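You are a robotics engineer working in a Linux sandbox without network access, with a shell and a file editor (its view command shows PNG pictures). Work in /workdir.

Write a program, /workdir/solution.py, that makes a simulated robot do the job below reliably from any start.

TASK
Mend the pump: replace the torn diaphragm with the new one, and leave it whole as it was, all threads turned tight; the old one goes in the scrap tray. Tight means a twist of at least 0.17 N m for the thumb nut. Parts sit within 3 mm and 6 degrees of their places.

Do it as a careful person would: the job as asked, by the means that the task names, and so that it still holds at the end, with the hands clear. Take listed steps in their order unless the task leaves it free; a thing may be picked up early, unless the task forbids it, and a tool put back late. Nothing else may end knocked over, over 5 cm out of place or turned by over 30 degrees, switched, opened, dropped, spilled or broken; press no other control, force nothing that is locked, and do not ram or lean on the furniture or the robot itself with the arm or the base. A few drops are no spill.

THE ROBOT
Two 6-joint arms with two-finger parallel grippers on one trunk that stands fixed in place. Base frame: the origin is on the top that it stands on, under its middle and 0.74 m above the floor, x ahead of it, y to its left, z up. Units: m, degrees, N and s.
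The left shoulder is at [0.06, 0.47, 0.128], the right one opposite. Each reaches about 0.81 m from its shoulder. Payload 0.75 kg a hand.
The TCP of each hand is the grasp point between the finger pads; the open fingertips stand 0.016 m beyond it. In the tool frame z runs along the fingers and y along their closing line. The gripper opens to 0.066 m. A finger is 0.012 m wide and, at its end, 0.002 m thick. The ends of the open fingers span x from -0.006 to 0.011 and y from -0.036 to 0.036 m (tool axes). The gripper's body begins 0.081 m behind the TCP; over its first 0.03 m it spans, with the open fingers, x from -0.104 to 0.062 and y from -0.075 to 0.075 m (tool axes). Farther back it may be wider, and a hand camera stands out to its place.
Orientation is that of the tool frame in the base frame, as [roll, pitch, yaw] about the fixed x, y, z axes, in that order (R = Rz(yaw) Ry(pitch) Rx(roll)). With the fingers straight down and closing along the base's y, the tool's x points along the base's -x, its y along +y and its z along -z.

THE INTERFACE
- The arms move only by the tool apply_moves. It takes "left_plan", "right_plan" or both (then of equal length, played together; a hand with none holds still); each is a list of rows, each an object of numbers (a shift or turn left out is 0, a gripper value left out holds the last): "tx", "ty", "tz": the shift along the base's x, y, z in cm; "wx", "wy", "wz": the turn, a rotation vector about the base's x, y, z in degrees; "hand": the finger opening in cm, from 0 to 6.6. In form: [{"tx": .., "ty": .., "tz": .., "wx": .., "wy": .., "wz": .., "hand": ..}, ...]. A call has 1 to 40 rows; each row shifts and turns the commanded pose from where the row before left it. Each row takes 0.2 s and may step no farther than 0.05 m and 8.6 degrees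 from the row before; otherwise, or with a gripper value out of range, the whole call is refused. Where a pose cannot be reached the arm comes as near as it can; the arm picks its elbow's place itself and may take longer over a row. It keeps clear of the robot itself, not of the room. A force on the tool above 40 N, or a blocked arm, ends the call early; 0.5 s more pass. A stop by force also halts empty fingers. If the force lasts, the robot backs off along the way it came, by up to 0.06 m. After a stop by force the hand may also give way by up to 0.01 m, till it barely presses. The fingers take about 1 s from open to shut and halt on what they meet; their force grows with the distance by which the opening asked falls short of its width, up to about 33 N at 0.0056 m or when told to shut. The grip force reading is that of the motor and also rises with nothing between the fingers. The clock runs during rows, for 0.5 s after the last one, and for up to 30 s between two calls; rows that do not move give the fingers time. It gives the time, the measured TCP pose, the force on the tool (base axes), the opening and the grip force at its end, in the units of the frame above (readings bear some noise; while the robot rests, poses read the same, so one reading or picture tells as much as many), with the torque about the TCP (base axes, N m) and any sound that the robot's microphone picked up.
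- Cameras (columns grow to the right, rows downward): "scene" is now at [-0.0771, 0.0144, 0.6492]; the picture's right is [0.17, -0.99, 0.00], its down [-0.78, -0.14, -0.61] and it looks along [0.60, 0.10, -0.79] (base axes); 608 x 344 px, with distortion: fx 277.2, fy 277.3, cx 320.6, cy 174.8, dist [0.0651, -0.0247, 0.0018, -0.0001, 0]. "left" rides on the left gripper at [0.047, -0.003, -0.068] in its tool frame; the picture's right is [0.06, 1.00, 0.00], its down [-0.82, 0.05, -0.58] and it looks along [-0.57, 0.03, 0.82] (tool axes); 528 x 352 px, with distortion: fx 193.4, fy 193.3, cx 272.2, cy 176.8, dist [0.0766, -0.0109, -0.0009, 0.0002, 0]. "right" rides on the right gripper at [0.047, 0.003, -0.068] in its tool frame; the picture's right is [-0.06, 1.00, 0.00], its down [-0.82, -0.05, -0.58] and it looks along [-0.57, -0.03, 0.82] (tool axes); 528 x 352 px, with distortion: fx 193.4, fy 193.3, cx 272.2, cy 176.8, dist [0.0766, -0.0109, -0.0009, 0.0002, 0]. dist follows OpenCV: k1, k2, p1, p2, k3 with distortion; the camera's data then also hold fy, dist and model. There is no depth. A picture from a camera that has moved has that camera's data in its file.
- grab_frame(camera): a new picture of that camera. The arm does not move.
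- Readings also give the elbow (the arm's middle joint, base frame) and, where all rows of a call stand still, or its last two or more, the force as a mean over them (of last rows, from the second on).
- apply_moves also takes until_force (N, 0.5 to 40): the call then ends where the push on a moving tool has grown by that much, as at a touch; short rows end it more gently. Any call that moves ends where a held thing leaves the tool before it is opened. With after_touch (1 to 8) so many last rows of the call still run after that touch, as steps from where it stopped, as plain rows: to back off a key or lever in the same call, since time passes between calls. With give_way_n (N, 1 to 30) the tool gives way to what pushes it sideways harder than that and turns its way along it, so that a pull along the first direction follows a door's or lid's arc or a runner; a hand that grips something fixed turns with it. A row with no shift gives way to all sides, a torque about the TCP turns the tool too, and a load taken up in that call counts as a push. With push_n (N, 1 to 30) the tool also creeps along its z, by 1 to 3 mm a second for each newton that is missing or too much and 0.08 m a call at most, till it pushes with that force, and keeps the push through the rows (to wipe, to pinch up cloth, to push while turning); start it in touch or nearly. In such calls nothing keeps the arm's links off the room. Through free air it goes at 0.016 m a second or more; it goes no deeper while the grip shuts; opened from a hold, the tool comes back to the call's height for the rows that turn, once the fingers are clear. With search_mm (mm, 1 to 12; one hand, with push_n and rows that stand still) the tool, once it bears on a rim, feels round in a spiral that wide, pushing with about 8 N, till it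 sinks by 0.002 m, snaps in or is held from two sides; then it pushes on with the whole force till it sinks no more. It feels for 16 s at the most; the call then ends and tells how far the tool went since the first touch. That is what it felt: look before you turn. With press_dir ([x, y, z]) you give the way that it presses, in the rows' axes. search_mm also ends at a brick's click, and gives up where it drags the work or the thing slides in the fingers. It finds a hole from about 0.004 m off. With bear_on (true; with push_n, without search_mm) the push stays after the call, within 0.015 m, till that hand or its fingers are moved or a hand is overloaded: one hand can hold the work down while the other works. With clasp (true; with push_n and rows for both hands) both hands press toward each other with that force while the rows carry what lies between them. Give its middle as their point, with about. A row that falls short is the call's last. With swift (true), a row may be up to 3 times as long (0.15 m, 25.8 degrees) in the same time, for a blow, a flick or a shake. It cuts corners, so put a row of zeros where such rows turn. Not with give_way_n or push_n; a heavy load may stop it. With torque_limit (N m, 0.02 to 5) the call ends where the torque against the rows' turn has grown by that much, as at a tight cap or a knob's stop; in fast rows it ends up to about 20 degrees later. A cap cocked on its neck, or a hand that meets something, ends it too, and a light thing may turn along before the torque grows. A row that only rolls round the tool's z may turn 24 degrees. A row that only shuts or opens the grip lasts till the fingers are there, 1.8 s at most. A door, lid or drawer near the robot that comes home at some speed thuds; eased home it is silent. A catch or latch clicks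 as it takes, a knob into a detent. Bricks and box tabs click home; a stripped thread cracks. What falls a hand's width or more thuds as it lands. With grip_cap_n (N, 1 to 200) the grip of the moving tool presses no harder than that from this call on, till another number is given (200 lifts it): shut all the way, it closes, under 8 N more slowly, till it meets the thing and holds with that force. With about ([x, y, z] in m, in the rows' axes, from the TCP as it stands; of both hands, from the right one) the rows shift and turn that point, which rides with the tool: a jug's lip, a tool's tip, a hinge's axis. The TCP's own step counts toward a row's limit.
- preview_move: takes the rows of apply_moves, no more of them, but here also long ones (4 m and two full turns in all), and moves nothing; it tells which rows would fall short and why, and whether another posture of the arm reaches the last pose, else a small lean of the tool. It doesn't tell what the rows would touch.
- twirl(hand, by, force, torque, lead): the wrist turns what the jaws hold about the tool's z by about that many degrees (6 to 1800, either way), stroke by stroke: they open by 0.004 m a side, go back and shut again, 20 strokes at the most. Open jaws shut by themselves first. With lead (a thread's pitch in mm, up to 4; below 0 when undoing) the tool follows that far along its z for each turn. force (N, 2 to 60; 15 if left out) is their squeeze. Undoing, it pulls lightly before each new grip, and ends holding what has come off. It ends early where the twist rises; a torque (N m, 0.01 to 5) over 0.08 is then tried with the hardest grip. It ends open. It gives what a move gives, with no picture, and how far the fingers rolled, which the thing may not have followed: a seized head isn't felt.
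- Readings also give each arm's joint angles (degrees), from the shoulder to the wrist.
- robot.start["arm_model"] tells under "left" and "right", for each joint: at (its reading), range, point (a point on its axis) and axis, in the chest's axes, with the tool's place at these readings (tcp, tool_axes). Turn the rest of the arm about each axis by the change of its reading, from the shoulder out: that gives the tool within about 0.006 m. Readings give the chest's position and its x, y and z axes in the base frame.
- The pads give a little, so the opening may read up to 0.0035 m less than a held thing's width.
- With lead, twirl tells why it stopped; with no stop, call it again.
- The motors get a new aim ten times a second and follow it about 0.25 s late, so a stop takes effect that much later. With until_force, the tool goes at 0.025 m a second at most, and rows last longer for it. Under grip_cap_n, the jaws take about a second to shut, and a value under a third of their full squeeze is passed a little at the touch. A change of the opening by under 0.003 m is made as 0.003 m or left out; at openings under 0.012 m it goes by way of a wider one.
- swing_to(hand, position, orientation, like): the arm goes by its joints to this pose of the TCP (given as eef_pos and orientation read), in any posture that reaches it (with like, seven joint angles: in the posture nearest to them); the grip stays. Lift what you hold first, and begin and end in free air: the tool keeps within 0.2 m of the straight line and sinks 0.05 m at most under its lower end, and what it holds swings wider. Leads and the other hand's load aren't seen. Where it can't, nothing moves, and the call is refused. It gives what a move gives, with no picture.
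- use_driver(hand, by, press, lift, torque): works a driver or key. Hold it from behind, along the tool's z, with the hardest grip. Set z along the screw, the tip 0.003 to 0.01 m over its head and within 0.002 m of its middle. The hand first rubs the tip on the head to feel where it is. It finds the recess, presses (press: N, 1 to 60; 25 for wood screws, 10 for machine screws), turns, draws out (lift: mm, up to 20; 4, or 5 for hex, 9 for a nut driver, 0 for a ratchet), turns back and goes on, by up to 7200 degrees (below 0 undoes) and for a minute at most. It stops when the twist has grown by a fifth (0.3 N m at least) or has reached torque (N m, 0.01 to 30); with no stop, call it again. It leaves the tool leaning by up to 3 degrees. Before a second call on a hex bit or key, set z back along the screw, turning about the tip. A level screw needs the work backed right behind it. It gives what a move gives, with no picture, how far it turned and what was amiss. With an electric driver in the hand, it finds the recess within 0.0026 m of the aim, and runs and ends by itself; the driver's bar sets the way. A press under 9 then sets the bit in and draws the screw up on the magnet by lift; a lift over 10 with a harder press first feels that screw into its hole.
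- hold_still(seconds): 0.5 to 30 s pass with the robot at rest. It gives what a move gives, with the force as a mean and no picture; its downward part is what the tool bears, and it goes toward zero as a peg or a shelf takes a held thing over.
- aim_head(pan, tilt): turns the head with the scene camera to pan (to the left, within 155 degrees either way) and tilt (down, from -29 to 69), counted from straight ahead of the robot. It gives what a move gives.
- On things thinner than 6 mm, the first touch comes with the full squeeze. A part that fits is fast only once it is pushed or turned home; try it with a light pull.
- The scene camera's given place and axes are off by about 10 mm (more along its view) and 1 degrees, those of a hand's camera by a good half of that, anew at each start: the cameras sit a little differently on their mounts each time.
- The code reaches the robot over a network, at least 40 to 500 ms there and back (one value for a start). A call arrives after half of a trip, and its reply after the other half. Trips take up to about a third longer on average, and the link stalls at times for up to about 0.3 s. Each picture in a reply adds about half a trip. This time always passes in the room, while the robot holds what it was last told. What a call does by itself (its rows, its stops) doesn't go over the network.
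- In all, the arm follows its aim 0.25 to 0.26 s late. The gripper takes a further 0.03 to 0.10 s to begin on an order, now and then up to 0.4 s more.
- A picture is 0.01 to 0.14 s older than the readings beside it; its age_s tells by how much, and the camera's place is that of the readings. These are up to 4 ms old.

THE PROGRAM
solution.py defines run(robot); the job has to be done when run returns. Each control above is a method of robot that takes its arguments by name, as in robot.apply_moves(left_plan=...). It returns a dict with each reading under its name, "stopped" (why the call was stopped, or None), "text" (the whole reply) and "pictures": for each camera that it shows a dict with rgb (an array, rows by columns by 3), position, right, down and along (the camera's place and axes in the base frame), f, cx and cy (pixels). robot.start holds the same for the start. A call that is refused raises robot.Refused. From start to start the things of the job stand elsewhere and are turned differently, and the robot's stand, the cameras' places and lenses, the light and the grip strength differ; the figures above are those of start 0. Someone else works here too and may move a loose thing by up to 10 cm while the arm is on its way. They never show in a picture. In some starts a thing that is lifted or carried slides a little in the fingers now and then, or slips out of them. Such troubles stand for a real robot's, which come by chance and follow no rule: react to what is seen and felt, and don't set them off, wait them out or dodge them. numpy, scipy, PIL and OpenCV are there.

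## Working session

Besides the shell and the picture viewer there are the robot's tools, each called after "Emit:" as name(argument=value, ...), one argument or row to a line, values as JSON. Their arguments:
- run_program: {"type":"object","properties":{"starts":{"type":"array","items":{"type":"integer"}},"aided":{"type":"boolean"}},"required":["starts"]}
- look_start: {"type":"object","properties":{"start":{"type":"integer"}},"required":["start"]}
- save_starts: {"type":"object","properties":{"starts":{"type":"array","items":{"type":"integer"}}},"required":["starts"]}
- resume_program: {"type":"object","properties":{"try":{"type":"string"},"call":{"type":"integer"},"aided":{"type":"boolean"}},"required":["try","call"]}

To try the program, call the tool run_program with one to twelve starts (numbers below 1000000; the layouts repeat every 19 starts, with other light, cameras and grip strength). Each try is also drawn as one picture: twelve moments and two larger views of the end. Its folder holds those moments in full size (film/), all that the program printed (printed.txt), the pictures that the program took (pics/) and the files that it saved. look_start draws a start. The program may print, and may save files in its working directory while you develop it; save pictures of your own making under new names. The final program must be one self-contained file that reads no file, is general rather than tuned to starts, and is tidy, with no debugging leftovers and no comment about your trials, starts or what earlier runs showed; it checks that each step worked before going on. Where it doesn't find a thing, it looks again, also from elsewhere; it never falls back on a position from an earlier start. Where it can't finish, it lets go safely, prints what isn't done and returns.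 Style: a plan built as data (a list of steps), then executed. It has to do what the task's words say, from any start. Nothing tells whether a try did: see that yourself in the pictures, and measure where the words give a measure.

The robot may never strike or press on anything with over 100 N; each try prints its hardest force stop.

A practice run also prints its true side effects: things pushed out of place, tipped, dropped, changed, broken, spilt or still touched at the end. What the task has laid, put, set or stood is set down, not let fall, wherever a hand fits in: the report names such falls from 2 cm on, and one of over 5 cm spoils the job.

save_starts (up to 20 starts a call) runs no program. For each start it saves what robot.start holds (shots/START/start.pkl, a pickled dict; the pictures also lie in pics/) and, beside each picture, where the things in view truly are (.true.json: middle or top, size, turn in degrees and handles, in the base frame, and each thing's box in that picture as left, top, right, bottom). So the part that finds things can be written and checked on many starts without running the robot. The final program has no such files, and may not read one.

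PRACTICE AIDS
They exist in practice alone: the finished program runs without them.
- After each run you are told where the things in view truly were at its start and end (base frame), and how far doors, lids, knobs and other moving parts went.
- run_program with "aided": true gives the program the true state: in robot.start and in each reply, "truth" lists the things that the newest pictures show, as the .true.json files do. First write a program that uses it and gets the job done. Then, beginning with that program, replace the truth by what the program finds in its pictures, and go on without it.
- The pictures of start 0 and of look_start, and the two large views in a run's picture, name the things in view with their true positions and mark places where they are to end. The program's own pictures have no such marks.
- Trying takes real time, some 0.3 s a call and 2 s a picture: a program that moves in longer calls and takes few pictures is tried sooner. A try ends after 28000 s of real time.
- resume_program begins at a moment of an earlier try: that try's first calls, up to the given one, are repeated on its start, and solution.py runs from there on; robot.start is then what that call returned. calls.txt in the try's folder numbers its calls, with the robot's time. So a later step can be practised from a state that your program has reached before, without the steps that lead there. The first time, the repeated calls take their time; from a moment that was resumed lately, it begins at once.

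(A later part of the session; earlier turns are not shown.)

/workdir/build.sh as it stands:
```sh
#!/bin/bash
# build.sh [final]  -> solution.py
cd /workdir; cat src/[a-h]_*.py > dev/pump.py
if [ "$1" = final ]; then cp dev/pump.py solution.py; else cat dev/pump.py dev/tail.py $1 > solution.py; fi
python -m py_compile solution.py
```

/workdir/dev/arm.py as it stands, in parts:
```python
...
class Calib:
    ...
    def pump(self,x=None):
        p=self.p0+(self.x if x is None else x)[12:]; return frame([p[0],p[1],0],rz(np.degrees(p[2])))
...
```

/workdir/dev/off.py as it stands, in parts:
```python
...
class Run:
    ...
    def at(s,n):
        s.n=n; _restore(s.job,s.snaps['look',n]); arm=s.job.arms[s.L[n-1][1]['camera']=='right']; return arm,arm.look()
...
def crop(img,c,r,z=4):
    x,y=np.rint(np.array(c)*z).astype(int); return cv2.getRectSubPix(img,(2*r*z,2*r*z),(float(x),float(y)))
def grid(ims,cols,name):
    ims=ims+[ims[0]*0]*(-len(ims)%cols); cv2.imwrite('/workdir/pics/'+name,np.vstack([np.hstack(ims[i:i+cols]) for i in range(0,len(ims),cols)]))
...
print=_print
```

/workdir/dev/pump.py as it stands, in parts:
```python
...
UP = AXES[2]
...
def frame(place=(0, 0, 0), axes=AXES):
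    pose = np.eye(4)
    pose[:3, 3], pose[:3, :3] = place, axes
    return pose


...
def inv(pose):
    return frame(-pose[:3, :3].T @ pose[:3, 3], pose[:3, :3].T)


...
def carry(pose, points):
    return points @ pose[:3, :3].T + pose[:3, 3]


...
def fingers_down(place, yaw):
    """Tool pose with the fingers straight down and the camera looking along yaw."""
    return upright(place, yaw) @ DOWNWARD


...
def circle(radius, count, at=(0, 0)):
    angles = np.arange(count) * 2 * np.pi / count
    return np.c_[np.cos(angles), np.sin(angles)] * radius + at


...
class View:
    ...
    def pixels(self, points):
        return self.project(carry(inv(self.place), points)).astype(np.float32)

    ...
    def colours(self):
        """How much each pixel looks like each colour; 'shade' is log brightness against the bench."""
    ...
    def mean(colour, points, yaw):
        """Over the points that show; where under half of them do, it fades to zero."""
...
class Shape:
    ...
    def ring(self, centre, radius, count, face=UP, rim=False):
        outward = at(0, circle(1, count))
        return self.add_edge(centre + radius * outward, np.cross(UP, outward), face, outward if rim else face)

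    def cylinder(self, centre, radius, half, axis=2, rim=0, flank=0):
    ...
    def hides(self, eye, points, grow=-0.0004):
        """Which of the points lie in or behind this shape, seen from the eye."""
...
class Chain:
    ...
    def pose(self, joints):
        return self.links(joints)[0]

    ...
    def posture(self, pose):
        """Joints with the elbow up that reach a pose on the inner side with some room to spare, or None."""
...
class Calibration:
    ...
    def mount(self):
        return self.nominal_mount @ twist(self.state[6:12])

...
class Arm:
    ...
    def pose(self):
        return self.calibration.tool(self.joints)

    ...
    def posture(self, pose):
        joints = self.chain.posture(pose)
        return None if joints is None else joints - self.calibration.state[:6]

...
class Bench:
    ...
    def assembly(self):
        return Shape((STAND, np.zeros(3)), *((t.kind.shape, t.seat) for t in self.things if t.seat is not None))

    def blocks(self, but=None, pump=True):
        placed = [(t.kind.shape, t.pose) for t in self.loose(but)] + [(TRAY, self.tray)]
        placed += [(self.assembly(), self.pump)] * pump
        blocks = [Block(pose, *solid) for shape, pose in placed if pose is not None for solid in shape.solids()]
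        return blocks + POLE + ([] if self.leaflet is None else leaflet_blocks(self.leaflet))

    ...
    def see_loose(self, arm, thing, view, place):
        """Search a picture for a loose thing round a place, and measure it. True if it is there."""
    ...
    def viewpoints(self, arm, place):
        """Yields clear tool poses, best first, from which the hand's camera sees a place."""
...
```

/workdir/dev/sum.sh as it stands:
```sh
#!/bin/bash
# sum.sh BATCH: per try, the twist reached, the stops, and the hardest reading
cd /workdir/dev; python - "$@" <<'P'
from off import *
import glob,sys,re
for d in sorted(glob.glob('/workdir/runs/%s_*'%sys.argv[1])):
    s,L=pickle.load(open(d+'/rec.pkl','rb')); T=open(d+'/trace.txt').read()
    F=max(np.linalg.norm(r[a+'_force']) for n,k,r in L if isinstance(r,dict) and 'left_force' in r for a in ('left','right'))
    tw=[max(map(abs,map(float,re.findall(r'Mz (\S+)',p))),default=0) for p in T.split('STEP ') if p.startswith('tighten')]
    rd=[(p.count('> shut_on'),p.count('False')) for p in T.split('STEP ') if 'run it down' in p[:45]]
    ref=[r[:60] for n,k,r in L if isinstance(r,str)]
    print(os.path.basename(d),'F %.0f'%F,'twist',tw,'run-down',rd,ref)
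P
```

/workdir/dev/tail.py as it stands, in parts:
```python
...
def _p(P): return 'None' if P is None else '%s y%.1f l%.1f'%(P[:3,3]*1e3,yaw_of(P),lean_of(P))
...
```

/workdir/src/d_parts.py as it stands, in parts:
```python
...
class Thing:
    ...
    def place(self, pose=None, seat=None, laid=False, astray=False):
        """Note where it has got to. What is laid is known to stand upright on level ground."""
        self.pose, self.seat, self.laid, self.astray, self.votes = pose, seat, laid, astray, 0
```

```bash
cd /workdir; python - <<'P'
import sys; sys.path.insert(0,'dev'); from ed import sub
sub('c','''    def cylinder(self, centre, radius, half, axis=2, rim=0, flank=0):''','''    def cylinder(self, centre, radius, half, axis=2, flank=0):''')
sub('c','''        for face in (UP, -UP) if rim else ():
            self.ring(centre + face * half, radius, rim, face, True)
''','')
sub('g','''    def may_be(self, thing, pose, view):''','''    def screened(self, camera, place, radius):
        """The share of a patch just over a place that the pump hides from a camera."""
        patch = carry(inv(self.pump), place + at(0.015, circle(radius, 6)))
        return self.assembly().hides((inv(self.pump) @ camera)[:3, 3], patch, 0.003).mean()

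    def may_be(self, thing, pose, view):''')
sub('g','''                    votes += 0.8 * thing.votes''','''                    votes *= (1.1 - self.screened(view.place, pose[:3, 3], 0.014)) ** 3
                    votes += 0.8 * thing.votes''')
sub('g','''        options, blocks, pump = [], self.blocks(), self.assembly()
        patch = carry(inv(self.pump), at(0.015, circle(0.025, 6, place[:2, 3])))
''','''        options, blocks, ground = [], self.blocks(), place[:3, 3] * (1, 1, 0)
''')
sub('g','''            pose = fingers_down((*place[:2, 3], height), yaw) @ frame((back, 0, 0))
            if (posture := arm.posture(pose)) is not None:
                hidden = pump.hides((inv(self.pump) @ pose @ arm.calibration.mount())[:3, 3], patch, 0.003).mean()
''','''            pose = fingers_down(ground + UP * height, yaw) @ frame((back, 0, 0))
            if (posture := arm.posture(pose)) is not None:
                hidden = self.screened(pose @ arm.calibration.mount(), ground, 0.025)
''')
P
./build.sh; cd dev; python - <<'P'
from off import *
import off,time
R=Run('049_start231'); J=R.job; votes=0
for n in (561,563,565,567,571,579,581,585,594,596,598,600,604,612,614,618):
    arm,v=R.at(n); t=J.nuts[0]; t.votes=votes
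    if n>561: t.pose=last
    ok=J.see_loose(arm,t,v,t.pose); votes=t.votes; last=t.pose
    print(n,arm.side,ok,off._p(t.pose),'screened %.2f'%J.screened(v.place,t.pose[:3,3]*(1,1,0)+UP*0.012,0.014),[l for l in off._OUT if 'fit' in l][-1][11:24]); off._OUT.clear()
t0=time.time(); next(J.viewpoints(arm,t.pose)); print(time.time()-t0)
P
```

```text
561 left True [141.4 104.2  23.1] y-0.4 l91.2 screened 0.17 fit#2 q0.87 [
563 left True [141.6 103.6  22.9] y-2.4 l90.8 screened 0.17 fit#3 q0.85 [
565 left True [141.4 104.6  24. ] y0.3 l90.4 screened 0.17 fit#4 q0.91 [
567 left True [141.3 103.2  23.3] y175.6 l89.4 screened 0.17 fit#5 q0.84 [
571 right True [125.5 119.4  24. ] y129.2 l90.0 screened 0.00 fit#6 q0.70 [
579 left True [141.5 104.7  23.6] y0.2 l90.6 screened 0.17 fit#7 q0.93 [
581 left True [125.  112.7  23.3] y124.2 l91.6 screened 0.00 fit#8 q0.71 [
585 right True [129.4 119.1  23.6] y-64.6 l90.0 screened 0.00 fit#9 q0.66 [
594 left False [129.4 119.1  23.6] y-64.6 l90.0 screened 0.00 fit#10 q0.58 
596 left True [130.4 115.9  23.9] y-77.3 l89.8 screened 0.00 fit#11 q0.71 
598 left False [130.4 115.9  23.9] y-77.3 l89.8 screened 0.00 fit#12 q0.54 
600 left True [129.2 115.6  23.3] y106.6 l90.1 screened 0.00 fit#13 q0.68 
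604 right True [127.9 117.5  24.2] y-49.5 l89.8 screened 0.00 fit#14 q0.75 
612 left True [125.7 117.5  22.8] y-64.0 l89.8 screened 0.00 fit#15 q0.62 
614 left True [124.3 111.5  23.8] y128.3 l90.8 screened 0.00 fit#16 q0.72 
618 left False [124.3 111.5  23.8] y128.3 l90.8 screened 0.00 fit#17 q0.55 
0.09324908256530762
```

```bash
cd /workdir/dev; python - <<'P'
from off import *
import off
R=Run('049_start231'); ims=[]
for n in (561,563,571,596,604,614):
    arm,v=R.at(n); c=v.pixels(np.array([[0.135,0.108,0.024]]))[0]
    im=crop(cv2.resize(v.picture['rgb'][...,::-1],None,fx=5,fy=5,interpolation=cv2.INTER_CUBIC),c,45,5)
    y=crop(cv2.resize((v.colours['yellow']*255).astype(np.uint8),None,fx=5,fy=5),c,45,5)
    cv2.putText(im,'%d'%n,(5,20),0,0.7,(255,255,255),2); ims+=[im,cv2.cvtColor(y,cv2.COLOR_GRAY2BGR)]
grid(ims,4,'a.png')
P
```

```text
(no output)
```

View /workdir/pics/a.png

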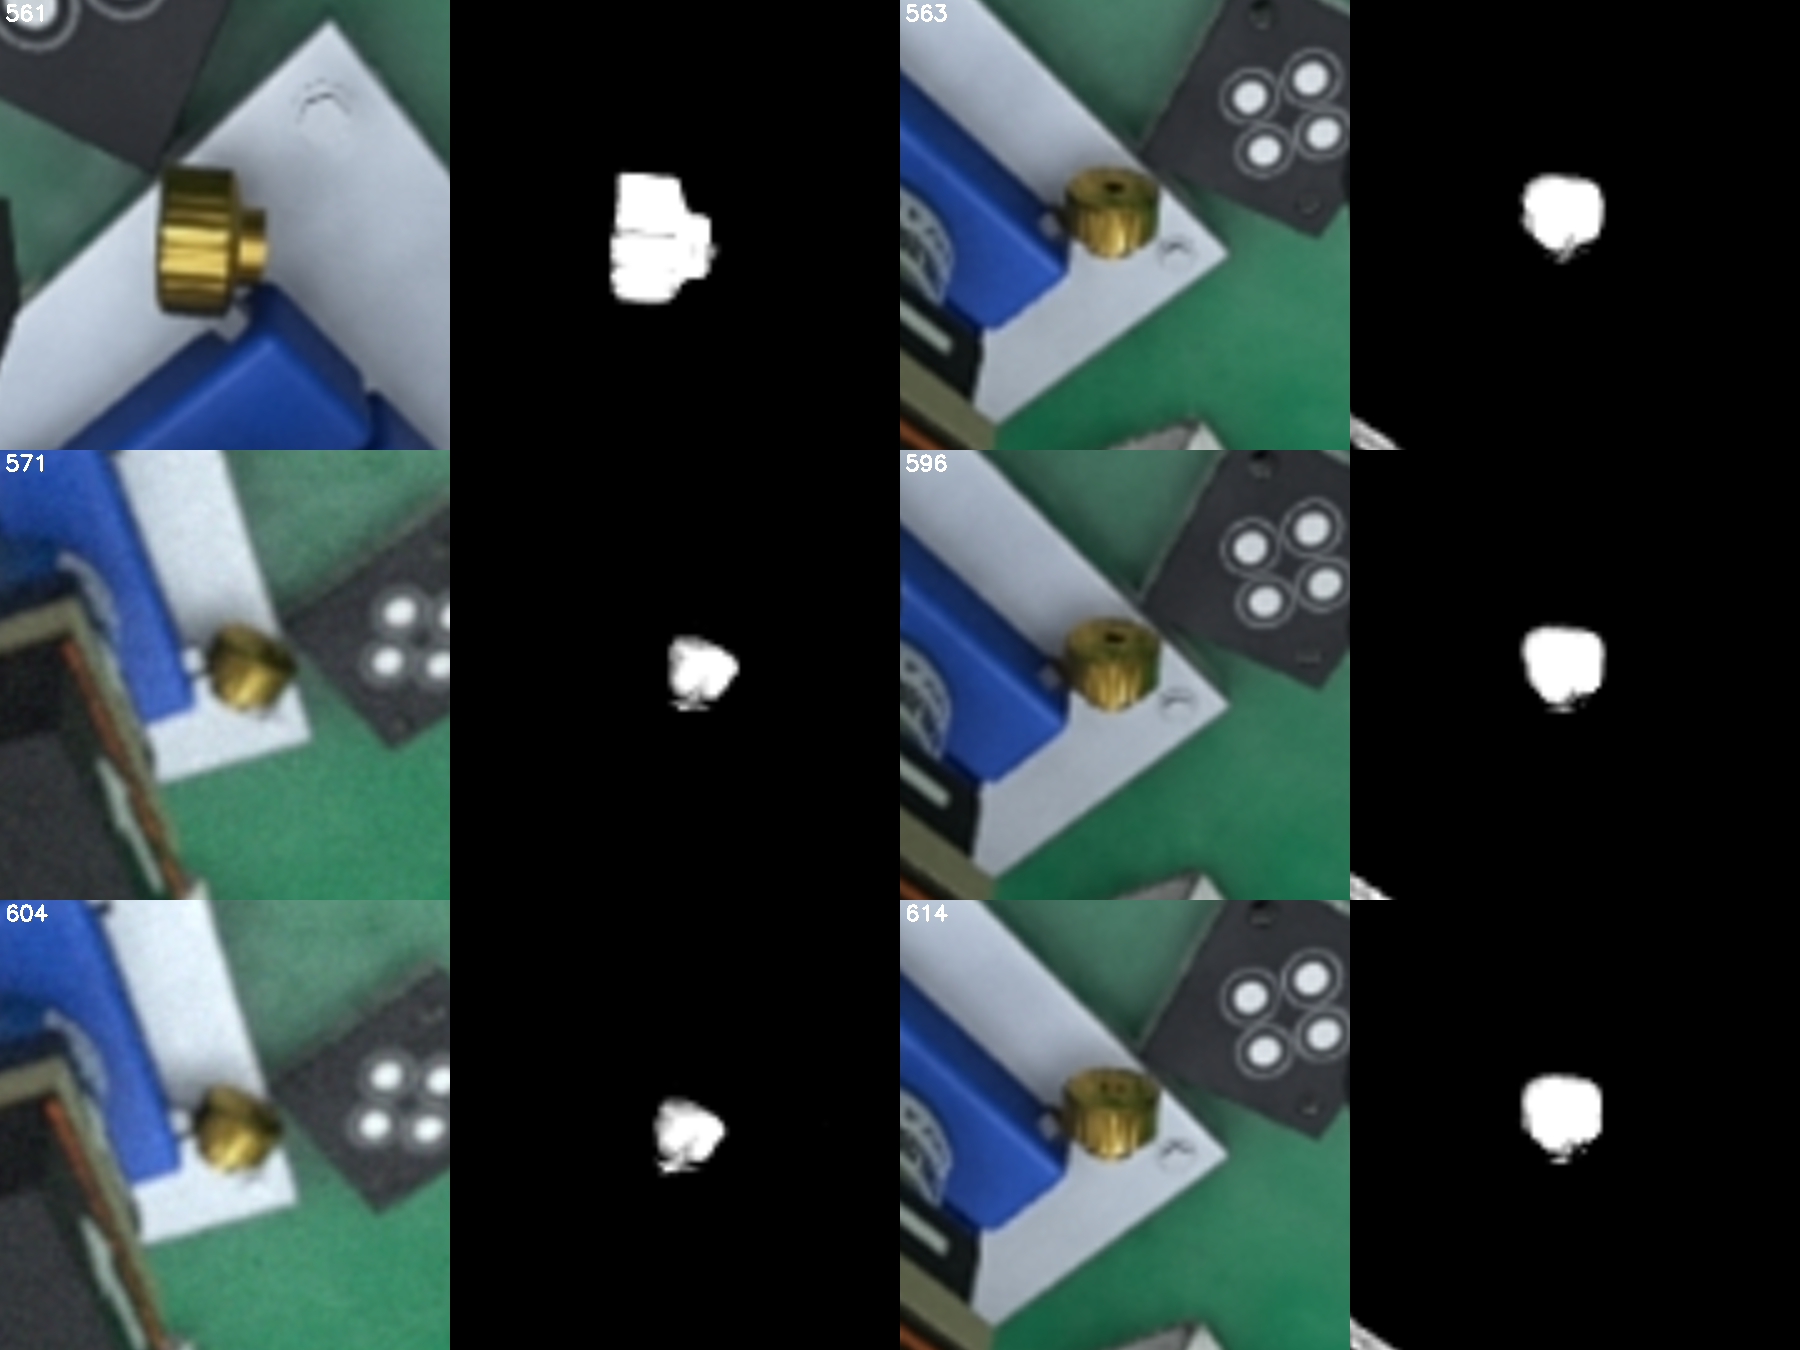

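```bash
cd /workdir; python - <<'P'
import sys; sys.path.insert(0,'dev'); from ed import sub
sub('g','''    def screened(self, camera, place, radius):
        """The share of a patch just over a place that the pump hides from a camera."""
        patch = carry(inv(self.pump), place + at(0.015, circle(radius, 6)))
        return self.assembly().hides((inv(self.pump) @ camera)[:3, 3], patch, 0.003).mean()

''','')
sub('g','''                    votes *= (1.1 - self.screened(view.place, pose[:3, 3], 0.014)) ** 3
''','')
sub('g','''        options, blocks, ground = [], self.blocks(), place[:3, 3] * (1, 1, 0)
''','''        options, blocks, pump = [], self.blocks(), self.assembly()
        patch = carry(inv(self.pump), at(0.015, circle(0.025, 6, place[:2, 3])))
''')
sub('g','''            pose = fingers_down(ground + UP * height, yaw) @ frame((back, 0, 0))
            if (posture := arm.posture(pose)) is not None:
                hidden = self.screened(pose @ arm.calibration.mount(), ground, 0.025)
''','''            pose = fingers_down((*place[:2, 3], height), yaw) @ frame((back, 0, 0))
            if (posture := arm.posture(pose)) is not None:
                hidden = pump.hides((inv(self.pump) @ pose @ arm.calibration.mount())[:3, 3], patch, 0.003).mean()
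''')
P
./build.sh; cp -r src src_050
```

```text
(no output)
```

Emit:
run_program(
  starts=[419,420,421,422,423,424,425,426,427,428,429,430],
  aided=true,
)

```text
start 419: the program ran to its end; ended at 1246 s after 746 calls; force stops 0; side effects: none; picture: runs/050_start419/film.png
truly, at the start (base frame, m): new diaphragm middle [0.266, -0.128, 0.006], turned -29.0 degrees; valve head middle [0.152, 0.095, 0.124], turned 45.0 degrees; thumb nut middle [0.152, 0.069, 0.146], turned 45.0 degrees; thumb nut middle [0.152, 0.122, 0.146], turned 45.0 degrees; torn diaphragm middle [0.152, 0.095, 0.104], turned 45.0 degrees; mend scrap top [0.18, 0.277, 0.004], turned 15.0 degrees; scrap tray middle [0.18, 0.277, 0.015], turned 15.0 degrees
truly, at the end (base frame, m): new diaphragm middle [0.152, 0.096, 0.104], turned -135.0 degrees; valve head middle [0.152, 0.095, 0.124], turned 45.0 degrees; thumb nut middle [0.152, 0.069, 0.147], turned -66.0 degrees; thumb nut middle [0.152, 0.122, 0.147], turned -48.0 degrees; torn diaphragm middle [0.18, 0.275, 0.01], turned 16.0 degrees; mend scrap top [0.18, 0.277, 0.004], turned 15.0 degrees; scrap tray middle [0.18, 0.277, 0.015], turned 15.0 degrees
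[473] put the first nut on and run it down: the first nut does not lie as it did
[719] The first nut is tight at 0.25 N m.
[745] The second nut is tight at 0.29 N m.
[746] The pump is mended.
calls 746 real 950 s {'aim_head': 9, 'grab_frame': 62, 'swing_to': 3, 'apply_moves': 852} cpu 23

start 420: the program ran to its end; ended at 1483 s after 712 calls; force stops 0; side effects: none; picture: runs/050_start420/film.png
truly, at the start (base frame, m): new diaphragm middle [0.284, -0.072, 0.006], turned 11.0 degrees; valve head middle [0.152, 0.095, 0.124], turned 45.0 degrees; thumb nut middle [0.152, 0.069, 0.146], turned 45.0 degrees; thumb nut middle [0.152, 0.122, 0.146], turned 45.0 degrees; torn diaphragm middle [0.152, 0.095, 0.104], turned 45.0 degrees; mend scrap top [0.365, 0.251, 0.004], turned 26.0 degrees; scrap tray middle [0.365, 0.251, 0.015], turned 26.0 degrees
truly, at the end (base frame, m): new diaphragm middle [0.152, 0.095, 0.104], turned -135.0 degrees; valve head middle [0.152, 0.096, 0.124], turned 45.0 degrees; thumb nut middle [0.152, 0.069, 0.147], turned -41.0 degrees; thumb nut middle [0.152, 0.122, 0.147], turned -49.0 degrees; torn diaphragm middle [0.365, 0.249, 0.01], turned 28.0 degrees; mend scrap top [0.365, 0.251, 0.004], turned 26.0 degrees; scrap tray middle [0.365, 0.251, 0.015], turned 26.0 degrees
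[384] put the head back: the head slipped out of the fingers
[689] The first nut is tight at 0.25 N m.
[711] The second nut is tight at 0.28 N m.
[712] The pump is mended.
calls 712 real 1079 s {'aim_head': 12, 'grab_frame': 82, 'swing_to': 6, 'apply_moves': 955} cpu 22

start 421: the program ran to its end; ended at 1383 s after 743 calls; force stops 0; side effects: none; picture: runs/050_start421/film.png
truly, at the start (base frame, m): new diaphragm middle [0.104, 0.146, 0.006], turned 156.0 degrees; valve head middle [0.131, 0.046, 0.124], turned -135.0 degrees; thumb nut middle [0.131, 0.072, 0.146], turned -135.0 degrees; thumb nut middle [0.131, 0.02, 0.146], turned -135.0 degrees; torn diaphragm middle [0.131, 0.046, 0.104], turned -135.0 degrees; mend scrap top [0.084, -0.127, 0.004], turned -164.0 degrees; repair leaflet middle [0.441, 0.163, 0.133], turned -149.0 degrees
truly, at the end (base frame, m): new diaphragm middle [0.131, 0.047, 0.104], turned 45.0 degrees; valve head middle [0.131, 0.046, 0.124], turned -135.0 degrees; thumb nut middle [0.131, 0.072, 0.147], turned 133.0 degrees; thumb nut middle [0.131, 0.02, 0.147], turned 125.0 degrees; torn diaphragm middle [0.088, -0.13, 0.01], turned -73.0 degrees; mend scrap top [0.084, -0.127, 0.004], turned -164.0 degrees; repair leaflet middle [0.441, 0.163, 0.133], turned -149.0 degrees
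[717] The first nut is tight at 0.25 N m.
[741] The second nut is tight at 0.28 N m.
[743] The pump is mended.
calls 743 real 1033 s {'aim_head': 11, 'grab_frame': 66, 'swing_to': 4, 'apply_moves': 907} cpu 42

start 422: the program ran to its end; ended at 1277 s after 734 calls; force stops 0; side effects: none; picture: runs/050_start422/film.png
truly, at the start (base frame, m): new diaphragm middle [0.432, -0.063, 0.006], turned 51.0 degrees; valve head middle [0.187, -0.131, 0.124], turned 135.0 degrees; thumb nut middle [0.214, -0.131, 0.146], turned 135.0 degrees; thumb nut middle [0.161, -0.131, 0.146], turned 135.0 degrees; torn diaphragm middle [0.187, -0.131, 0.104], turned 135.0 degrees; mend scrap top [0.138, 0.117, 0.004], turned 171.0 degrees; repair leaflet middle [0.378, -0.47, 0.133], turned 134.0 degrees
truly, at the end (base frame, m): new diaphragm middle [0.188, -0.131, 0.104], turned -45.0 degrees; valve head middle [0.188, -0.13, 0.124], turned 135.0 degrees; thumb nut middle [0.214, -0.131, 0.147], turned 55.0 degrees; thumb nut middle [0.161, -0.131, 0.147], turned 28.0 degrees; torn diaphragm middle [0.139, 0.115, 0.01], turned 171.0 degrees; mend scrap top [0.138, 0.117, 0.004], turned 171.0 degrees; repair leaflet middle [0.378, -0.47, 0.133], turned 134.0 degrees
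[297] put the torn diaphragm in the scrap tray: the torn diaphragm does not lie as it did
[693] The first nut is tight at 0.26 N m.
[732] The second nut is tight at 0.28 N m.
[734] The pump is mended.
calls 734 real 1046 s {'aim_head': 8, 'grab_frame': 64, 'swing_to': 3, 'apply_moves': 878} cpu 88

start 423: the program ran to its end; ended at 1256 s after 732 calls; force stops 0; side effects: none; picture: runs/050_start423/film.png
truly, at the start (base frame, m): new diaphragm middle [0.061, 0.242, 0.006], turned -70.0 degrees; valve head middle [0.131, 0.046, 0.124], turned -135.0 degrees; thumb nut middle [0.131, 0.072, 0.146], turned -135.0 degrees; thumb nut middle [0.131, 0.02, 0.146], turned -135.0 degrees; torn diaphragm middle [0.131, 0.046, 0.104], turned -135.0 degrees; mend scrap top [0.06, -0.184, 0.004], turned -103.0 degrees; repair leaflet middle [0.432, 0.177, 0.133], turned -137.0 degrees
truly, at the end (base frame, m): new diaphragm middle [0.131, 0.045, 0.104], turned -135.0 degrees; valve head middle [0.131, 0.046, 0.124], turned -135.0 degrees; thumb nut middle [0.131, 0.072, 0.147], turned -46.0 degrees; thumb nut middle [0.131, 0.02, 0.147], turned 110.0 degrees; torn diaphragm middle [0.061, -0.184, 0.01], turned 76.0 degrees; mend scrap top [0.06, -0.184, 0.004], turned -103.0 degrees; repair leaflet middle [0.432, 0.177, 0.133], turned -137.0 degrees
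[288] put the torn diaphragm in the scrap tray: the torn diaphragm slipped out of the fingers
[700] The first nut is tight at 0.29 N m.
[731] The second nut is tight at 0.25 N m.
[732] The pump is mended.
calls 732 real 979 s {'aim_head': 11, 'grab_frame': 66, 'swing_to': 4, 'apply_moves': 857} cpu 39

start 424: the program ran to its end; ended at 1146 s after 750 calls; force stops 0; side effects: none; picture: runs/050_start424/film.png
truly, at the start (base frame, m): new diaphragm middle [0.114, -0.035, 0.006], turned 14.0 degrees; valve head middle [0.152, 0.095, 0.124], turned 45.0 degrees; thumb nut middle [0.152, 0.069, 0.146], turned 45.0 degrees; thumb nut middle [0.152, 0.122, 0.146], turned 45.0 degrees; torn diaphragm middle [0.152, 0.095, 0.104], turned 45.0 degrees; mend scrap top [0.263, 0.371, 0.004], turned 71.0 degrees; scrap tray middle [0.263, 0.371, 0.015], turned 71.0 degrees
truly, at the end (base frame, m): new diaphragm middle [0.152, 0.096, 0.104], turned 45.0 degrees; valve head middle [0.152, 0.096, 0.124], turned 45.0 degrees; thumb nut middle [0.152, 0.069, 0.147], turned -127.0 degrees; thumb nut middle [0.152, 0.122, 0.147], turned 99.0 degrees; torn diaphragm middle [0.263, 0.369, 0.01], turned 73.0 degrees; mend scrap top [0.263, 0.371, 0.004], turned 71.0 degrees; scrap tray middle [0.263, 0.371, 0.015], turned 71.0 degrees
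[463] put the first nut on and run it down: the first nut does not lie as it did
[709] The first nut is tight at 0.27 N m.
[749] The second nut is tight at 0.26 N m.
[750] The pump is mended.
calls 750 real 903 s {'aim_head': 9, 'grab_frame': 58, 'swing_to': 3, 'apply_moves': 812} cpu 21

start 425: the program ran to its end; ended at 1236 s after 709 calls; force stops 0; side effects: none; picture: runs/050_start425/film.png
truly, at the start (base frame, m): new diaphragm middle [0.295, -0.285, 0.006], turned 62.0 degrees; valve head middle [0.09, -0.075, 0.124], turned 90.0 degrees; thumb nut middle [0.109, -0.093, 0.146], turned 90.0 degrees; thumb nut middle [0.072, -0.056, 0.146], turned 90.0 degrees; torn diaphragm middle [0.09, -0.075, 0.104], turned 90.0 degrees; mend scrap top [0.13, 0.137, 0.004], turned 78.0 degrees
truly, at the end (base frame, m): new diaphragm middle [0.09, -0.074, 0.104], turned 90.0 degrees; valve head middle [0.089, -0.075, 0.124], turned 90.0 degrees; thumb nut middle [0.108, -0.094, 0.147], turned 7.0 degrees; thumb nut middle [0.071, -0.057, 0.147], turned 18.0 degrees; torn diaphragm middle [0.136, 0.137, 0.01], turned 75.0 degrees; mend scrap top [0.13, 0.137, 0.004], turned 78.0 degrees
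[683] The first nut is tight at 0.28 N m.
[708] The second nut is tight at 0.27 N m.
[709] The pump is mended.
calls 709 real 940 s {'aim_head': 9, 'grab_frame': 63, 'swing_to': 4, 'apply_moves': 839} cpu 22

start 426: the program ran to its end; ended at 1233 s after 683 calls; force stops 0; side effects: none; picture: runs/050_start426/film.png
truly, at the start (base frame, m): new diaphragm middle [0.004, 0.13, 0.006], turned -78.0 degrees; valve head middle [0.131, 0.046, 0.124], turned -135.0 degrees; thumb nut middle [0.131, 0.072, 0.146], turned -135.0 degrees; thumb nut middle [0.131, 0.02, 0.146], turned -135.0 degrees; torn diaphragm middle [0.131, 0.046, 0.104], turned -135.0 degrees; mend scrap top [0.051, -0.17, 0.004], turned -160.0 degrees; repair leaflet middle [0.509, 0.125, 0.133], turned -118.0 degrees; scrap tray middle [0.051, -0.17, 0.015], turned -160.0 degrees
truly, at the end (base frame, m): new diaphragm middle [0.131, 0.045, 0.104], turned 45.0 degrees; valve head middle [0.131, 0.046, 0.124], turned -135.0 degrees; thumb nut middle [0.131, 0.072, 0.147], turned 145.0 degrees; thumb nut middle [0.131, 0.02, 0.147], turned -140.0 degrees; torn diaphragm middle [0.052, -0.17, 0.01], turned -160.0 degrees; mend scrap top [0.051, -0.17, 0.004], turned -160.0 degrees
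[657] The first nut is tight at 0.25 N m.
[682] The second nut is tight at 0.25 N m.
[683] The pump is mended.
calls 683 real 953 s {'aim_head': 9, 'grab_frame': 63, 'swing_to': 4, 'apply_moves': 849} cpu 23

start 427: the program ran to its end; ended at 1366 s after 842 calls; force stops 0; side effects: none; picture: runs/050_start427/film.png
truly, at the start (base frame, m): new diaphragm middle [0.234, 0.174, 0.006], turned -29.0 degrees; valve head middle [0.152, 0.095, 0.124], turned 45.0 degrees; thumb nut middle [0.152, 0.069, 0.146], turned 45.0 degrees; thumb nut middle [0.152, 0.122, 0.146], turned 45.0 degrees; torn diaphragm middle [0.152, 0.095, 0.104], turned 45.0 degrees; mend scrap top [0.303, 0.307, 0.004], turned 30.0 degrees; scrap tray middle [0.303, 0.307, 0.015], turned 30.0 degrees
truly, at the end (base frame, m): new diaphragm middle [0.152, 0.095, 0.104], turned -135.0 degrees; valve head middle [0.152, 0.095, 0.124], turned 45.0 degrees; thumb nut middle [0.152, 0.069, 0.147], turned -19.0 degrees; thumb nut middle [0.152, 0.122, 0.147], turned -41.0 degrees; torn diaphragm middle [0.304, 0.306, 0.01], turned 30.0 degrees; mend scrap top [0.304, 0.307, 0.004], turned 30.0 degrees; scrap tray middle [0.304, 0.307, 0.015], turned 30.0 degrees
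[233] part the head from the torn diaphragm: the head slipped out of the fingers
[341] fit the new diaphragm: the new diaphragm slipped out of the fingers
[486] put the first nut on and run it down: the first nut slipped out of the fingers
[502] put the first nut on and run it down: the first nut does not lie as it did
[530] put the first nut on and run it down: the first nut slipped out of the fingers
[814] The first nut is tight at 0.31 N m.
[841] The second nut is tight at 0.25 N m.
[842] The pump is mended.
calls 842 real 1033 s {'aim_head': 9, 'grab_frame': 79, 'swing_to': 5, 'apply_moves': 907} cpu 31

start 428: the program ran to its end; ended at 1243 s after 688 calls; force stops 0; side effects: none; picture: runs/050_start428/film.png
truly, at the start (base frame, m): new diaphragm middle [0.192, -0.14, 0.006], turned -63.0 degrees; valve head middle [0.152, 0.095, 0.124], turned 45.0 degrees; thumb nut middle [0.152, 0.069, 0.146], turned 45.0 degrees; thumb nut middle [0.152, 0.122, 0.146], turned 45.0 degrees; torn diaphragm middle [0.152, 0.095, 0.104], turned 45.0 degrees; mend scrap top [0.351, 0.267, 0.004], turned 18.0 degrees; scrap tray middle [0.351, 0.267, 0.015], turned 18.0 degrees
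truly, at the end (base frame, m): new diaphragm middle [0.152, 0.096, 0.104], turned -135.0 degrees; valve head middle [0.152, 0.096, 0.124], turned 45.0 degrees; thumb nut middle [0.152, 0.069, 0.147], turned -60.0 degrees; thumb nut middle [0.152, 0.122, 0.147], turned -51.0 degrees; torn diaphragm middle [0.349, 0.266, 0.01], turned 18.0 degrees; mend scrap top [0.351, 0.267, 0.004], turned 18.0 degrees; scrap tray middle [0.351, 0.267, 0.015], turned 18.0 degrees
[220] part the head from the torn diaphragm: the head slipped out of the fingers
[661] The first nut is tight at 0.27 N m.
[686] The second nut is tight at 0.26 N m.
[688] The pump is mended.
calls 688 real 957 s {'aim_head': 9, 'grab_frame': 64, 'swing_to': 5, 'apply_moves': 855} cpu 23

start 429: the program ran to its end; ended at 1537 s after 760 calls; force stops 0; side effects: none; picture: runs/050_start429/film.png
truly, at the start (base frame, m): new diaphragm middle [0.08, -0.207, 0.006], turned -69.0 degrees; valve head middle [0.117, 0.06, 0.124], turned 45.0 degrees; thumb nut middle [0.117, 0.034, 0.146], turned 45.0 degrees; thumb nut middle [0.117, 0.086, 0.146], turned 45.0 degrees; torn diaphragm middle [0.117, 0.06, 0.104], turned 45.0 degrees; mend scrap top [0.322, 0.09, 0.004], turned 35.0 degrees; scrap tray middle [0.322, 0.09, 0.015], turned 35.0 degrees
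truly, at the end (base frame, m): new diaphragm middle [0.117, 0.06, 0.104], turned -135.0 degrees; valve head middle [0.117, 0.059, 0.124], turned 45.0 degrees; thumb nut middle [0.117, 0.034, 0.147], turned -51.0 degrees; thumb nut middle [0.117, 0.086, 0.147], turned -55.0 degrees; torn diaphragm middle [0.321, 0.09, 0.01], turned 125.0 degrees; mend scrap top [0.322, 0.09, 0.004], turned 35.0 degrees
[728] The first nut is tight at 0.26 N m.
[758] The second nut is tight at 0.29 N m.
[760] The pump is mended.
calls 760 real 1109 s {'aim_head': 11, 'grab_frame': 75, 'swing_to': 5, 'apply_moves': 995} cpu 23

start 430: the program ran to its end; ended at 1073 s after 668 calls; force stops 0; side effects: none; picture: runs/050_start430/film.png
truly, at the start (base frame, m): new diaphragm middle [0.1, -0.087, 0.006], turned 55.0 degrees; valve head middle [0.117, 0.06, 0.124], turned 45.0 degrees; thumb nut middle [0.117, 0.034, 0.146], turned 45.0 degrees; thumb nut middle [0.117, 0.086, 0.146], turned 45.0 degrees; torn diaphragm middle [0.117, 0.06, 0.104], turned 45.0 degrees; mend scrap top [0.354, 0.168, 0.004], turned 22.0 degrees; scrap tray middle [0.354, 0.168, 0.015], turned 22.0 degrees
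truly, at the end (base frame, m): new diaphragm middle [0.117, 0.06, 0.104], turned 45.0 degrees; valve head middle [0.117, 0.061, 0.124], turned 45.0 degrees; thumb nut middle [0.117, 0.034, 0.147], turned -47.0 degrees; thumb nut middle [0.117, 0.086, 0.147], turned -43.0 degrees; torn diaphragm middle [0.355, 0.167, 0.01], turned 22.0 degrees; mend scrap top [0.354, 0.168, 0.004], turned 22.0 degrees
[632] The first nut is tight at 0.25 N m.
[666] The second nut is tight at 0.28 N m.
[668] The pump is mended.
calls 668 real 835 s {'aim_head': 9, 'grab_frame': 55, 'swing_to': 3, 'apply_moves': 747} cpu 19
```

```bash
cd /workdir/runs; for p in "419 473" "424 463" "422 297" "427 502"; do set -- $p; echo == $1; awk -v n=$2 '$1>=n-8 && $1<=n+5' 050_start$1/trace.txt | grep -v "settle\|route" | cut -c1-140; done; cd ../dev; ./sum.sh 050
```

```text
== 419
 465 > check_seat head
 466       fit#60 q0.87 [-0.7 -0.3  0.2  0.   0.   0. ]
 466       fit#61 q0.89 [-0.4 -0.3  0.2  0.2 -0.7  0.2]
 466     seated head True [  0.   0. 110.]
 466 STEP put the first nut on and run it down
 466 > run_down first nut
 466 > fit first nut
 466 > fetch first nut left
 466 > take_up first nut left
 466 > sight left first nut
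 470       search 1.01 [342.1 126.8   0. ] y0.0 l0.0 1.01 [372.1 260.3   0. ] y0.0 l0.0
 470       fit#62 q0.90 [-1.1  0.7 -0.1 -0.  -0.  -0. ]
 470     track first nut [341.  127.5  -0.1] y0.0 l0.0 [1.0]
 473       fit#63 q0.00 [0. 0. 0. 0. 0. 0.]
 473     track first nut None None
 473       search 1.01 [378.5  84.    0. ] y0.0 l0.0 0.10 [213.5  96.    0. ] y0.0 l0.0
 473       fit#64 q0.89 [ 1.   0.1 -0.3 -0.  -0.   0. ]
 473     track first nut [379.4  84.1  -0.1] y0.0 l0.0 [1.0]
 473 !! put the first nut on and run it down: the first nut does not lie as it did
 473 > recover
 474 > run_down first nut
 474 > fit first nut
 474 > fetch first nut left
 474 > take_up first nut left
 474 > sight left first nut
 476       search 1.01 [379.4  84.1   0. ] y0.0 l0.0 0.05 [239.9 103.6   0. ] y0.0 l0.0
 476       search 0.10 [231.1 113.8  12. ] y0.0 l0.0 0.10 [196.6  77.8  12. ] y0.0 l0.0
 476       search 0.10 [217.6  95.8  36. ] y0.0 l0.0 0.10 [235.6 112.3  36. ] y0.0 l0.0
 476       search 0.04 [55.6  1.3 98. ] y0.0 l0.0 0.04 [78.1  1.3 98. ] y0.0 l0.0
 476       search 0.04 [ 55.6   1.3 138. ] y0.0 l0.0 0.04 [ 78.1   1.3 138. ] y0.0 l0.0
 476       search 0.04 [ 55.6   1.3 110. ] y0.0 l0.0 0.04 [ 78.1   1.3 110. ] y0.0 l0.0
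 476       search 0.04 [ 55.6   1.3 108.7] y0.0 l0.0 0.04 [ 78.1   1.3 108.7] y0.0 l0.0
 476       lie [379.4  84.1   0. ] y0.0 l0.0
 476       fit#65 q0.90 [ 0.4 -0.  -0.2 -1.1 -1.   0. ]
 476     track first nut [379.7  84.2  -0.1] y0.0 l1.0 [1.0]
 478       search 1.01 [381.2  85.7   0. ] y0.0 l0.0 0.07 [364.7  72.2   0. ] y0.0 l0.0
 478       search 0.10 [229.6  98.8  12. ] y0.0 l0.0 0.08 [216.1 115.3  12. ] y0.0 l0.0
 478       search 0.10 [234.1  91.3  36. ] y0.0 l0.0 0.07 [222.1 112.3  36. ] y0.0 l0.0
 478       search 0.04 [55.6  1.3 98. ] y0.0 l0.0 0.04 [78.1  1.3 98. ] y0.0 l0.0
 478       search 0.04 [ 55.6   1.3 138. ] y0.0 l0.0 0.04 [ 78.1   1.3 138. ] y0.0 l0.0
 478       search 0.04 [ 55.6   1.3 110. ] y0.0 l0.0 0.04 [ 78.1   1.3 110. ] y0.0 l0.0
 478       search 0.04 [ 55.6   1.3 108.7] y0.0 l0.0 0.04 [ 78.1   1.3 108.7] y0.0 l0.0
 478       lie [378.8  84.1   0. ] y0.0 l0.0
 478       fit#66 q0.91 [ 0.8 -0.1 -0.6  0.6 -1.1  0. ]
 478     track first nut [379.4  83.9  -0.4] y-0.0 l0.9 [1.0]
 478     confirm first nut True
== 424
 456 > check_seat head
 457       fit#60 q0.84 [ 0.2  0.3  0.2  0.  -0.  -0. ]
 457       fit#61 q0.90 [ 0.1  0.2  0.2 -0.   1.  -0.1]
 457     seated head True [  0.   0. 110.]
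 457 STEP put the first nut on and run it down
 457 > run_down first nut
 457 > fit first nut
 457 > fetch first nut left
 457 > take_up first nut left
 457 > sight left first nut
 460       search 1.01 [350.2 129.9   0. ] y0.0 l0.0 0.13 [237.7 104.4   0. ] y0.0 l0.0
 460       fit#62 q0.91 [-0.1 -0.8  0.  -0.  -0.  -0. ]
 460     track first nut [350.2 129.1   0. ] y0.0 l0.0 [1.0]
 463       fit#63 q0.00 [0. 0. 0. 0. 0. 0.]
 463     track first nut None None
 463       search 1.01 [261.7 132.1   0. ] y0.0 l0.0 0.13 [237.7 105.1   0. ] y0.0 l0.0
 463       fit#64 q1.00 [-0.7  0.2 -0.5 -0.  -0.1 -0. ]
 463     track first nut [261.  132.4  -0.3] y-0.0 l0.0 [1.0]
 463 !! put the first nut on and run it down: the first nut does not lie as it did
 463 > recover
 464 > run_down first nut
 464 > fit first nut
 464 > fetch first nut left
 464 > take_up first nut left
 464 > sight left first nut
 466       search 1.01 [249.  229.9   0. ] y0.0 l0.0 1.01 [261.  129.4   0. ] y0.0 l0.0
 466       search 0.18 [196.8  75.   12. ] y0.0 l0.0 0.12 [237.3 114.   12. ] y0.0 l0.0
 466       search 0.18 [211.8 108.   36. ] y0.0 l0.0 0.10 [234.3 138.   36. ] y0.0 l0.0
 466       search 0.10 [241.8 180.   98. ] y0.0 l0.0 0.04 [244.8   3.   98. ] y0.0 l0.0
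 466       search 0.04 [ 64.8   0.  138. ] y0.0 l0.0 0.04 [ 87.3   0.  138. ] y0.0 l0.0
 466       search 0.05 [243.3 180.  110. ] y0.0 l0.0 0.04 [ 64.8   0.  110. ] y0.0 l0.0
 466       search 0.06 [243.3 180.  108.7] y0.0 l0.0 0.04 [ 64.8   0.  108.7] y0.0 l0.0
 466       lie [261.  132.6   0. ] y0.0 l0.0
 466       fit#65 q0.90 [-0.  -0.5  0.9 -1.8 -0.7 -0. ]
 466     track first nut [261.  132.2   0.8] y0.0 l1.5 [1.0]
 468       search 1.01 [261.  132.2   0. ] y0.0 l0.0 0.10 [225.   93.2   0. ] y0.0 l0.0
 468       search 0.10 [234.3  94.5  12. ] y0.0 l0.0 0.10 [220.8  78.   12. ] y0.0 l0.0
 468       search 0.53 [ 64.8 130.5  36. ] y0.0 l0.0 0.44 [ 64.8 157.5  36. ] y0.0 l0.0
 468       search 0.74 [147.3 156.   98. ] y0.0 l0.0 0.67 [214.8 144.   98. ] y0.0 l0.0
 468       search 0.04 [ 64.8   0.  138. ] y0.0 l0.0 0.04 [ 87.3   0.  138. ] y0.0 l0.0
 468       search 0.84 [172.8 148.5 110. ] y0.0 l0.0 0.73 [240.3 141.  110. ] y0.0 l0.0
 468       search 0.85 [166.8 150.  108.7] y0.0 l0.0 0.73 [231.3 144.  108.7] y0.0 l0.0
 468       lie [261.  132.2   0. ] y0.0 l0.0
 468       fit#66 q0.90 [-0.3 -0.3 -0.5  0.1  2.8  0. ]
 468     track first nut [260.9 131.9  -0.4] y0.0 l1.9 [1.0]
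 468     confirm first nut True
== 422
 290       fit#27 q0.93 [ 0.5  0.4 -0.2  0.1 -0.   0.2]
 290     track torn diaphragm [248.7  -1.3  -0.1] y-179.8 l0.0 [3.17, 0.04]
 290 > take_up torn diaphragm left
 290 > sight left torn diaphragm
 294       search 1.01 [247.2  -4.3   0. ] y0.0 l0.0 0.52 [ 227.7 -110.8    0. ] y10.0 l0.0
 294       fit#28 q0.89 [ 0.  -1.  -2.1 -0.1  1.4  0.3]
 294     track torn diaphragm [251.8  -5.2  -0.1] y-0.0 l0.0 [2.0, 0.03]
 297       fit#29 q0.10 [-3.5 -1.5 -1.4 -0.2 -0.5  0. ]
 297     track torn diaphragm None None
 297       search 1.00 [302.8 -42.7   0. ] y0.0 l0.0 0.62 [ 227.8 -108.7    0. ] y80.0 l0.0
 297       fit#30 q0.90 [-2.9  0.6  2.4  0.   0.5  0.6]
 297     track torn diaphragm [301.1 -42.9   0.8] y0.6 l0.0 [1.26, 0.05]
 297 !! put the torn diaphragm in the scrap tray: the torn diaphragm does not lie as it did
 297 > recover
 299 > scrap torn diaphragm
 299 > fetch torn diaphragm left
 299 > take_up torn diaphragm left
 299 > sight left torn diaphragm
 301       search 1.01 [301.1 -44.4   0. ] y0.0 l0.0 0.86 [433.1 -60.9   0. ] y50.0 l0.0
 301       fit#31 q0.98 [-0.2  0.5 -0.2  0.2  1.1  0.9]
 301     track torn diaphragm [301.  -43.9  -0.2] y0.8 l1.1 [1.92, 0.03]
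== 427
 495       search 1.01 [371.8 130.7   0. ] y0.0 l0.0 0.08 [223.3 120.2   0. ] y0.0 l0.0
 495       search 0.15 [224.7 119.3  12. ] y0.0 l0.0 0.10 [209.7 104.3  12. ] y0.0 l0.0
 495       search 0.10 [227.7 123.8  36. ] y0.0 l0.0 0.10 [209.7 110.3  36. ] y0.0 l0.0
 495       search 0.04 [47.7  5.3 98. ] y0.0 l0.0 0.04 [70.2  5.3 98. ] y0.0 l0.0
 495       search 0.04 [ 47.7   5.3 138. ] y0.0 l0.0 0.04 [ 70.2   5.3 138. ] y0.0 l0.0
 495       search 0.04 [ 47.7   5.3 110. ] y0.0 l0.0 0.04 [ 70.2   5.3 110. ] y0.0 l0.0
 495       search 0.04 [ 47.7   5.3 108.7] y0.0 l0.0 0.04 [ 70.2   5.3 108.7] y0.0 l0.0
 495       lie [377.3 134.6   4.5] y-135.0 l45.0
 495       fit#74 q0.58 [-0.6  0.6 -1.2 -3.  -0.   1.7]
 495     track first nut None None
 497       search 1.01 [371.8 129.2   0. ] y0.0 l0.0 0.07 [229.3 267.2   0. ] y0.0 l0.0
 497       search 0.04 [47.7  5.3 12. ] y0.0 l0.0 0.04 [70.2  5.3 12. ] y0.0 l0.0
 497       search 0.04 [47.7  5.3 36. ] y0.0 l0.0 0.04 [70.2  5.3 36. ] y0.0 l0.0
 497       search 0.04 [47.7  5.3 98. ] y0.0 l0.0 0.04 [70.2  5.3 98. ] y0.0 l0.0
 497       search 0.04 [ 47.7   5.3 138. ] y0.0 l0.0 0.04 [ 70.2   5.3 138. ] y0.0 l0.0
 497       search 0.04 [ 47.7   5.3 110. ] y0.0 l0.0 0.04 [ 70.2   5.3 110. ] y0.0 l0.0
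 497       search 0.04 [ 47.7   5.3 108.7] y0.0 l0.0 0.04 [ 70.2   5.3 108.7] y0.0 l0.0
 497       lie [374.9 135.1   4.5] y-120.0 l45.0
 497       fit#75 q0.80 [ 0.8 -1.1  0.6 -8.  -0.1  0. ]
 497     track first nut [361.1 127.2  11.4] y6.4 l89.9 [0.0]
 499       search 1.01 [371.6 130.2   0. ] y0.0 l0.0 0.09 [221.6 113.7   0. ] y0.0 l0.0
 499       search 0.10 [214.2 110.3  12. ] y0.0 l0.0 0.10 [193.2  92.3  12. ] y0.0 l0.0
 499       search 0.10 [227.7 123.8  36. ] y0.0 l0.0 0.10 [211.2 110.3  36. ] y0.0 l0.0
 499       search 0.04 [47.7  5.3 98. ] y0.0 l0.0 0.04 [70.2  5.3 98. ] y0.0 l0.0
 499       search 0.04 [ 47.7   5.3 138. ] y0.0 l0.0 0.04 [ 70.2   5.3 138. ] y0.0 l0.0
 499       search 0.04 [ 47.7   5.3 110. ] y0.0 l0.0 0.04 [ 70.2   5.3 110. ] y0.0 l0.0
 499       search 0.04 [ 47.7   5.3 108.7] y0.0 l0.0 0.04 [ 70.2   5.3 108.7] y0.0 l0.0
 499       lie [379.1 133.3   4.5] y-150.0 l45.0
 499       fit#76 q0.64 [-0.6  0.6 -1.  -3.5  1.1  1.9]
 499     track first nut [378.2 135.1   4.2] y-132.5 l45.9 [0.42]
 499     confirm first nut True
 502       fit#77 q0.53 [ 0.6  0.2 -0.1  0.1 -0.5 -0. ]
 502     track first nut None None
 502       search 1.01 [369.2 129.1   0. ] y0.0 l0.0 0.07 [262.7 210.1   0. ] y0.0 l0.0
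 502       search 0.04 [47.7  5.3 12. ] y0.0 l0.0 0.04 [70.2  5.3 12. ] y0.0 l0.0
 502       search 0.04 [47.7  5.3 36. ] y0.0 l0.0 0.04 [70.2  5.3 36. ] y0.0 l0.0
 502       search 0.04 [47.7  5.3 98. ] y0.0 l0.0 0.04 [70.2  5.3 98. ] y0.0 l0.0
 502       search 0.04 [ 47.7   5.3 138. ] y0.0 l0.0 0.04 [ 70.2   5.3 138. ] y0.0 l0.0
 502       search 0.04 [ 47.7   5.3 110. ] y0.0 l0.0 0.04 [ 70.2   5.3 110. ] y0.0 l0.0
 502       search 0.04 [ 47.7   5.3 108.7] y0.0 l0.0 0.04 [ 70.2   5.3 108.7] y0.0 l0.0
 502       lie [362.6 127.1  12. ] y15.0 l90.0
 502       fit#78 q0.93 [-0.2  0.6 -0.6  5.6  1.  -0. ]
 502     track first nut [362.  127.6  12.2] y-169.7 l91.0 [0.0]
 502 !! put the first nut on and run it down: the first nut does not lie as it did
 502 > recover
 504 > run_down first nut
 504 > fit first nut
 504 > fetch first nut left
 504 > take_up first nut left
 504 > sight left first nut
 506       search 1.01 [371.  130.6   0. ] y0.0 l0.0 0.08 [222.5 114.1   0. ] y0.0 l0.0
 506       search 0.10 [214.2 110.3  12. ] y0.0 l0.0 0.09 [200.7  93.8  12. ] y0.0 l0.0
 506       search 0.10 [227.7 123.8  36. ] y0.0 l0.0 0.09 [211.2 110.3  36. ] y0.0 l0.0
 506       search 0.04 [47.7  5.3 98. ] y0.0 l0.0 0.04 [70.2  5.3 98. ] y0.0 l0.0
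 506       search 0.04 [ 47.7   5.3 138. ] y0.0 l0.0 0.04 [ 70.2   5.3 138. ] y0.0 l0.0
 506       search 0.04 [ 47.7   5.3 110. ] y0.0 l0.0 0.04 [ 70.2   5.3 110. ] y0.0 l0.0
 506       search 0.04 [ 47.7   5.3 108.7] y0.0 l0.0 0.04 [ 70.2   5.3 108.7] y0.0 l0.0
 506       lie [377.3 134.5   4.5] y-135.0 l45.0
 506       fit#79 q0.83 [-0.2  0.9 -0.5  4.9  0.2 -0. ]
 506     track first nut [362.2 127.8  12.2] y-168.9 l90.2 [0.0]
050_start419 F 21 twist [0.28, 0.34] run-down [(9, 1), (9, 1)] []
050_start420 F 21 twist [0.3, 0.33] run-down [(9, 1), (9, 1)] []
050_start421 F 17 twist [0.35, 0.34] run-down [(9, 1), (9, 1)] []
050_start422 F 21 twist [0.3, 0.32] run-down [(9, 1), (9, 1)] []
050_start423 F 22 twist [0.36, 0.31] run-down [(9, 1), (9, 1)] []
050_start424 F 18 twist [0.34, 0.3] run-down [(9, 1), (9, 1)] []
050_start425 F 16 twist [0.32, 0.3] run-down [(9, 1), (13, 1)] []
050_start426 F 18 twist [0.29, 0.28] run-down [(9, 1), (9, 1)] []
050_start427 F 21 twist [0.34, 0.31] run-down [(12, 4), (9, 1)] []
050_start428 F 18 twist [0.38, 0.32] run-down [(9, 1), (9, 1)] []
050_start429 F 20 twist [0.32, 0.35] run-down [(9, 1), (9, 1)] []
050_start430 F 16 twist [0.32, 0.33] run-down [(9, 1), (9, 1)] []
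```

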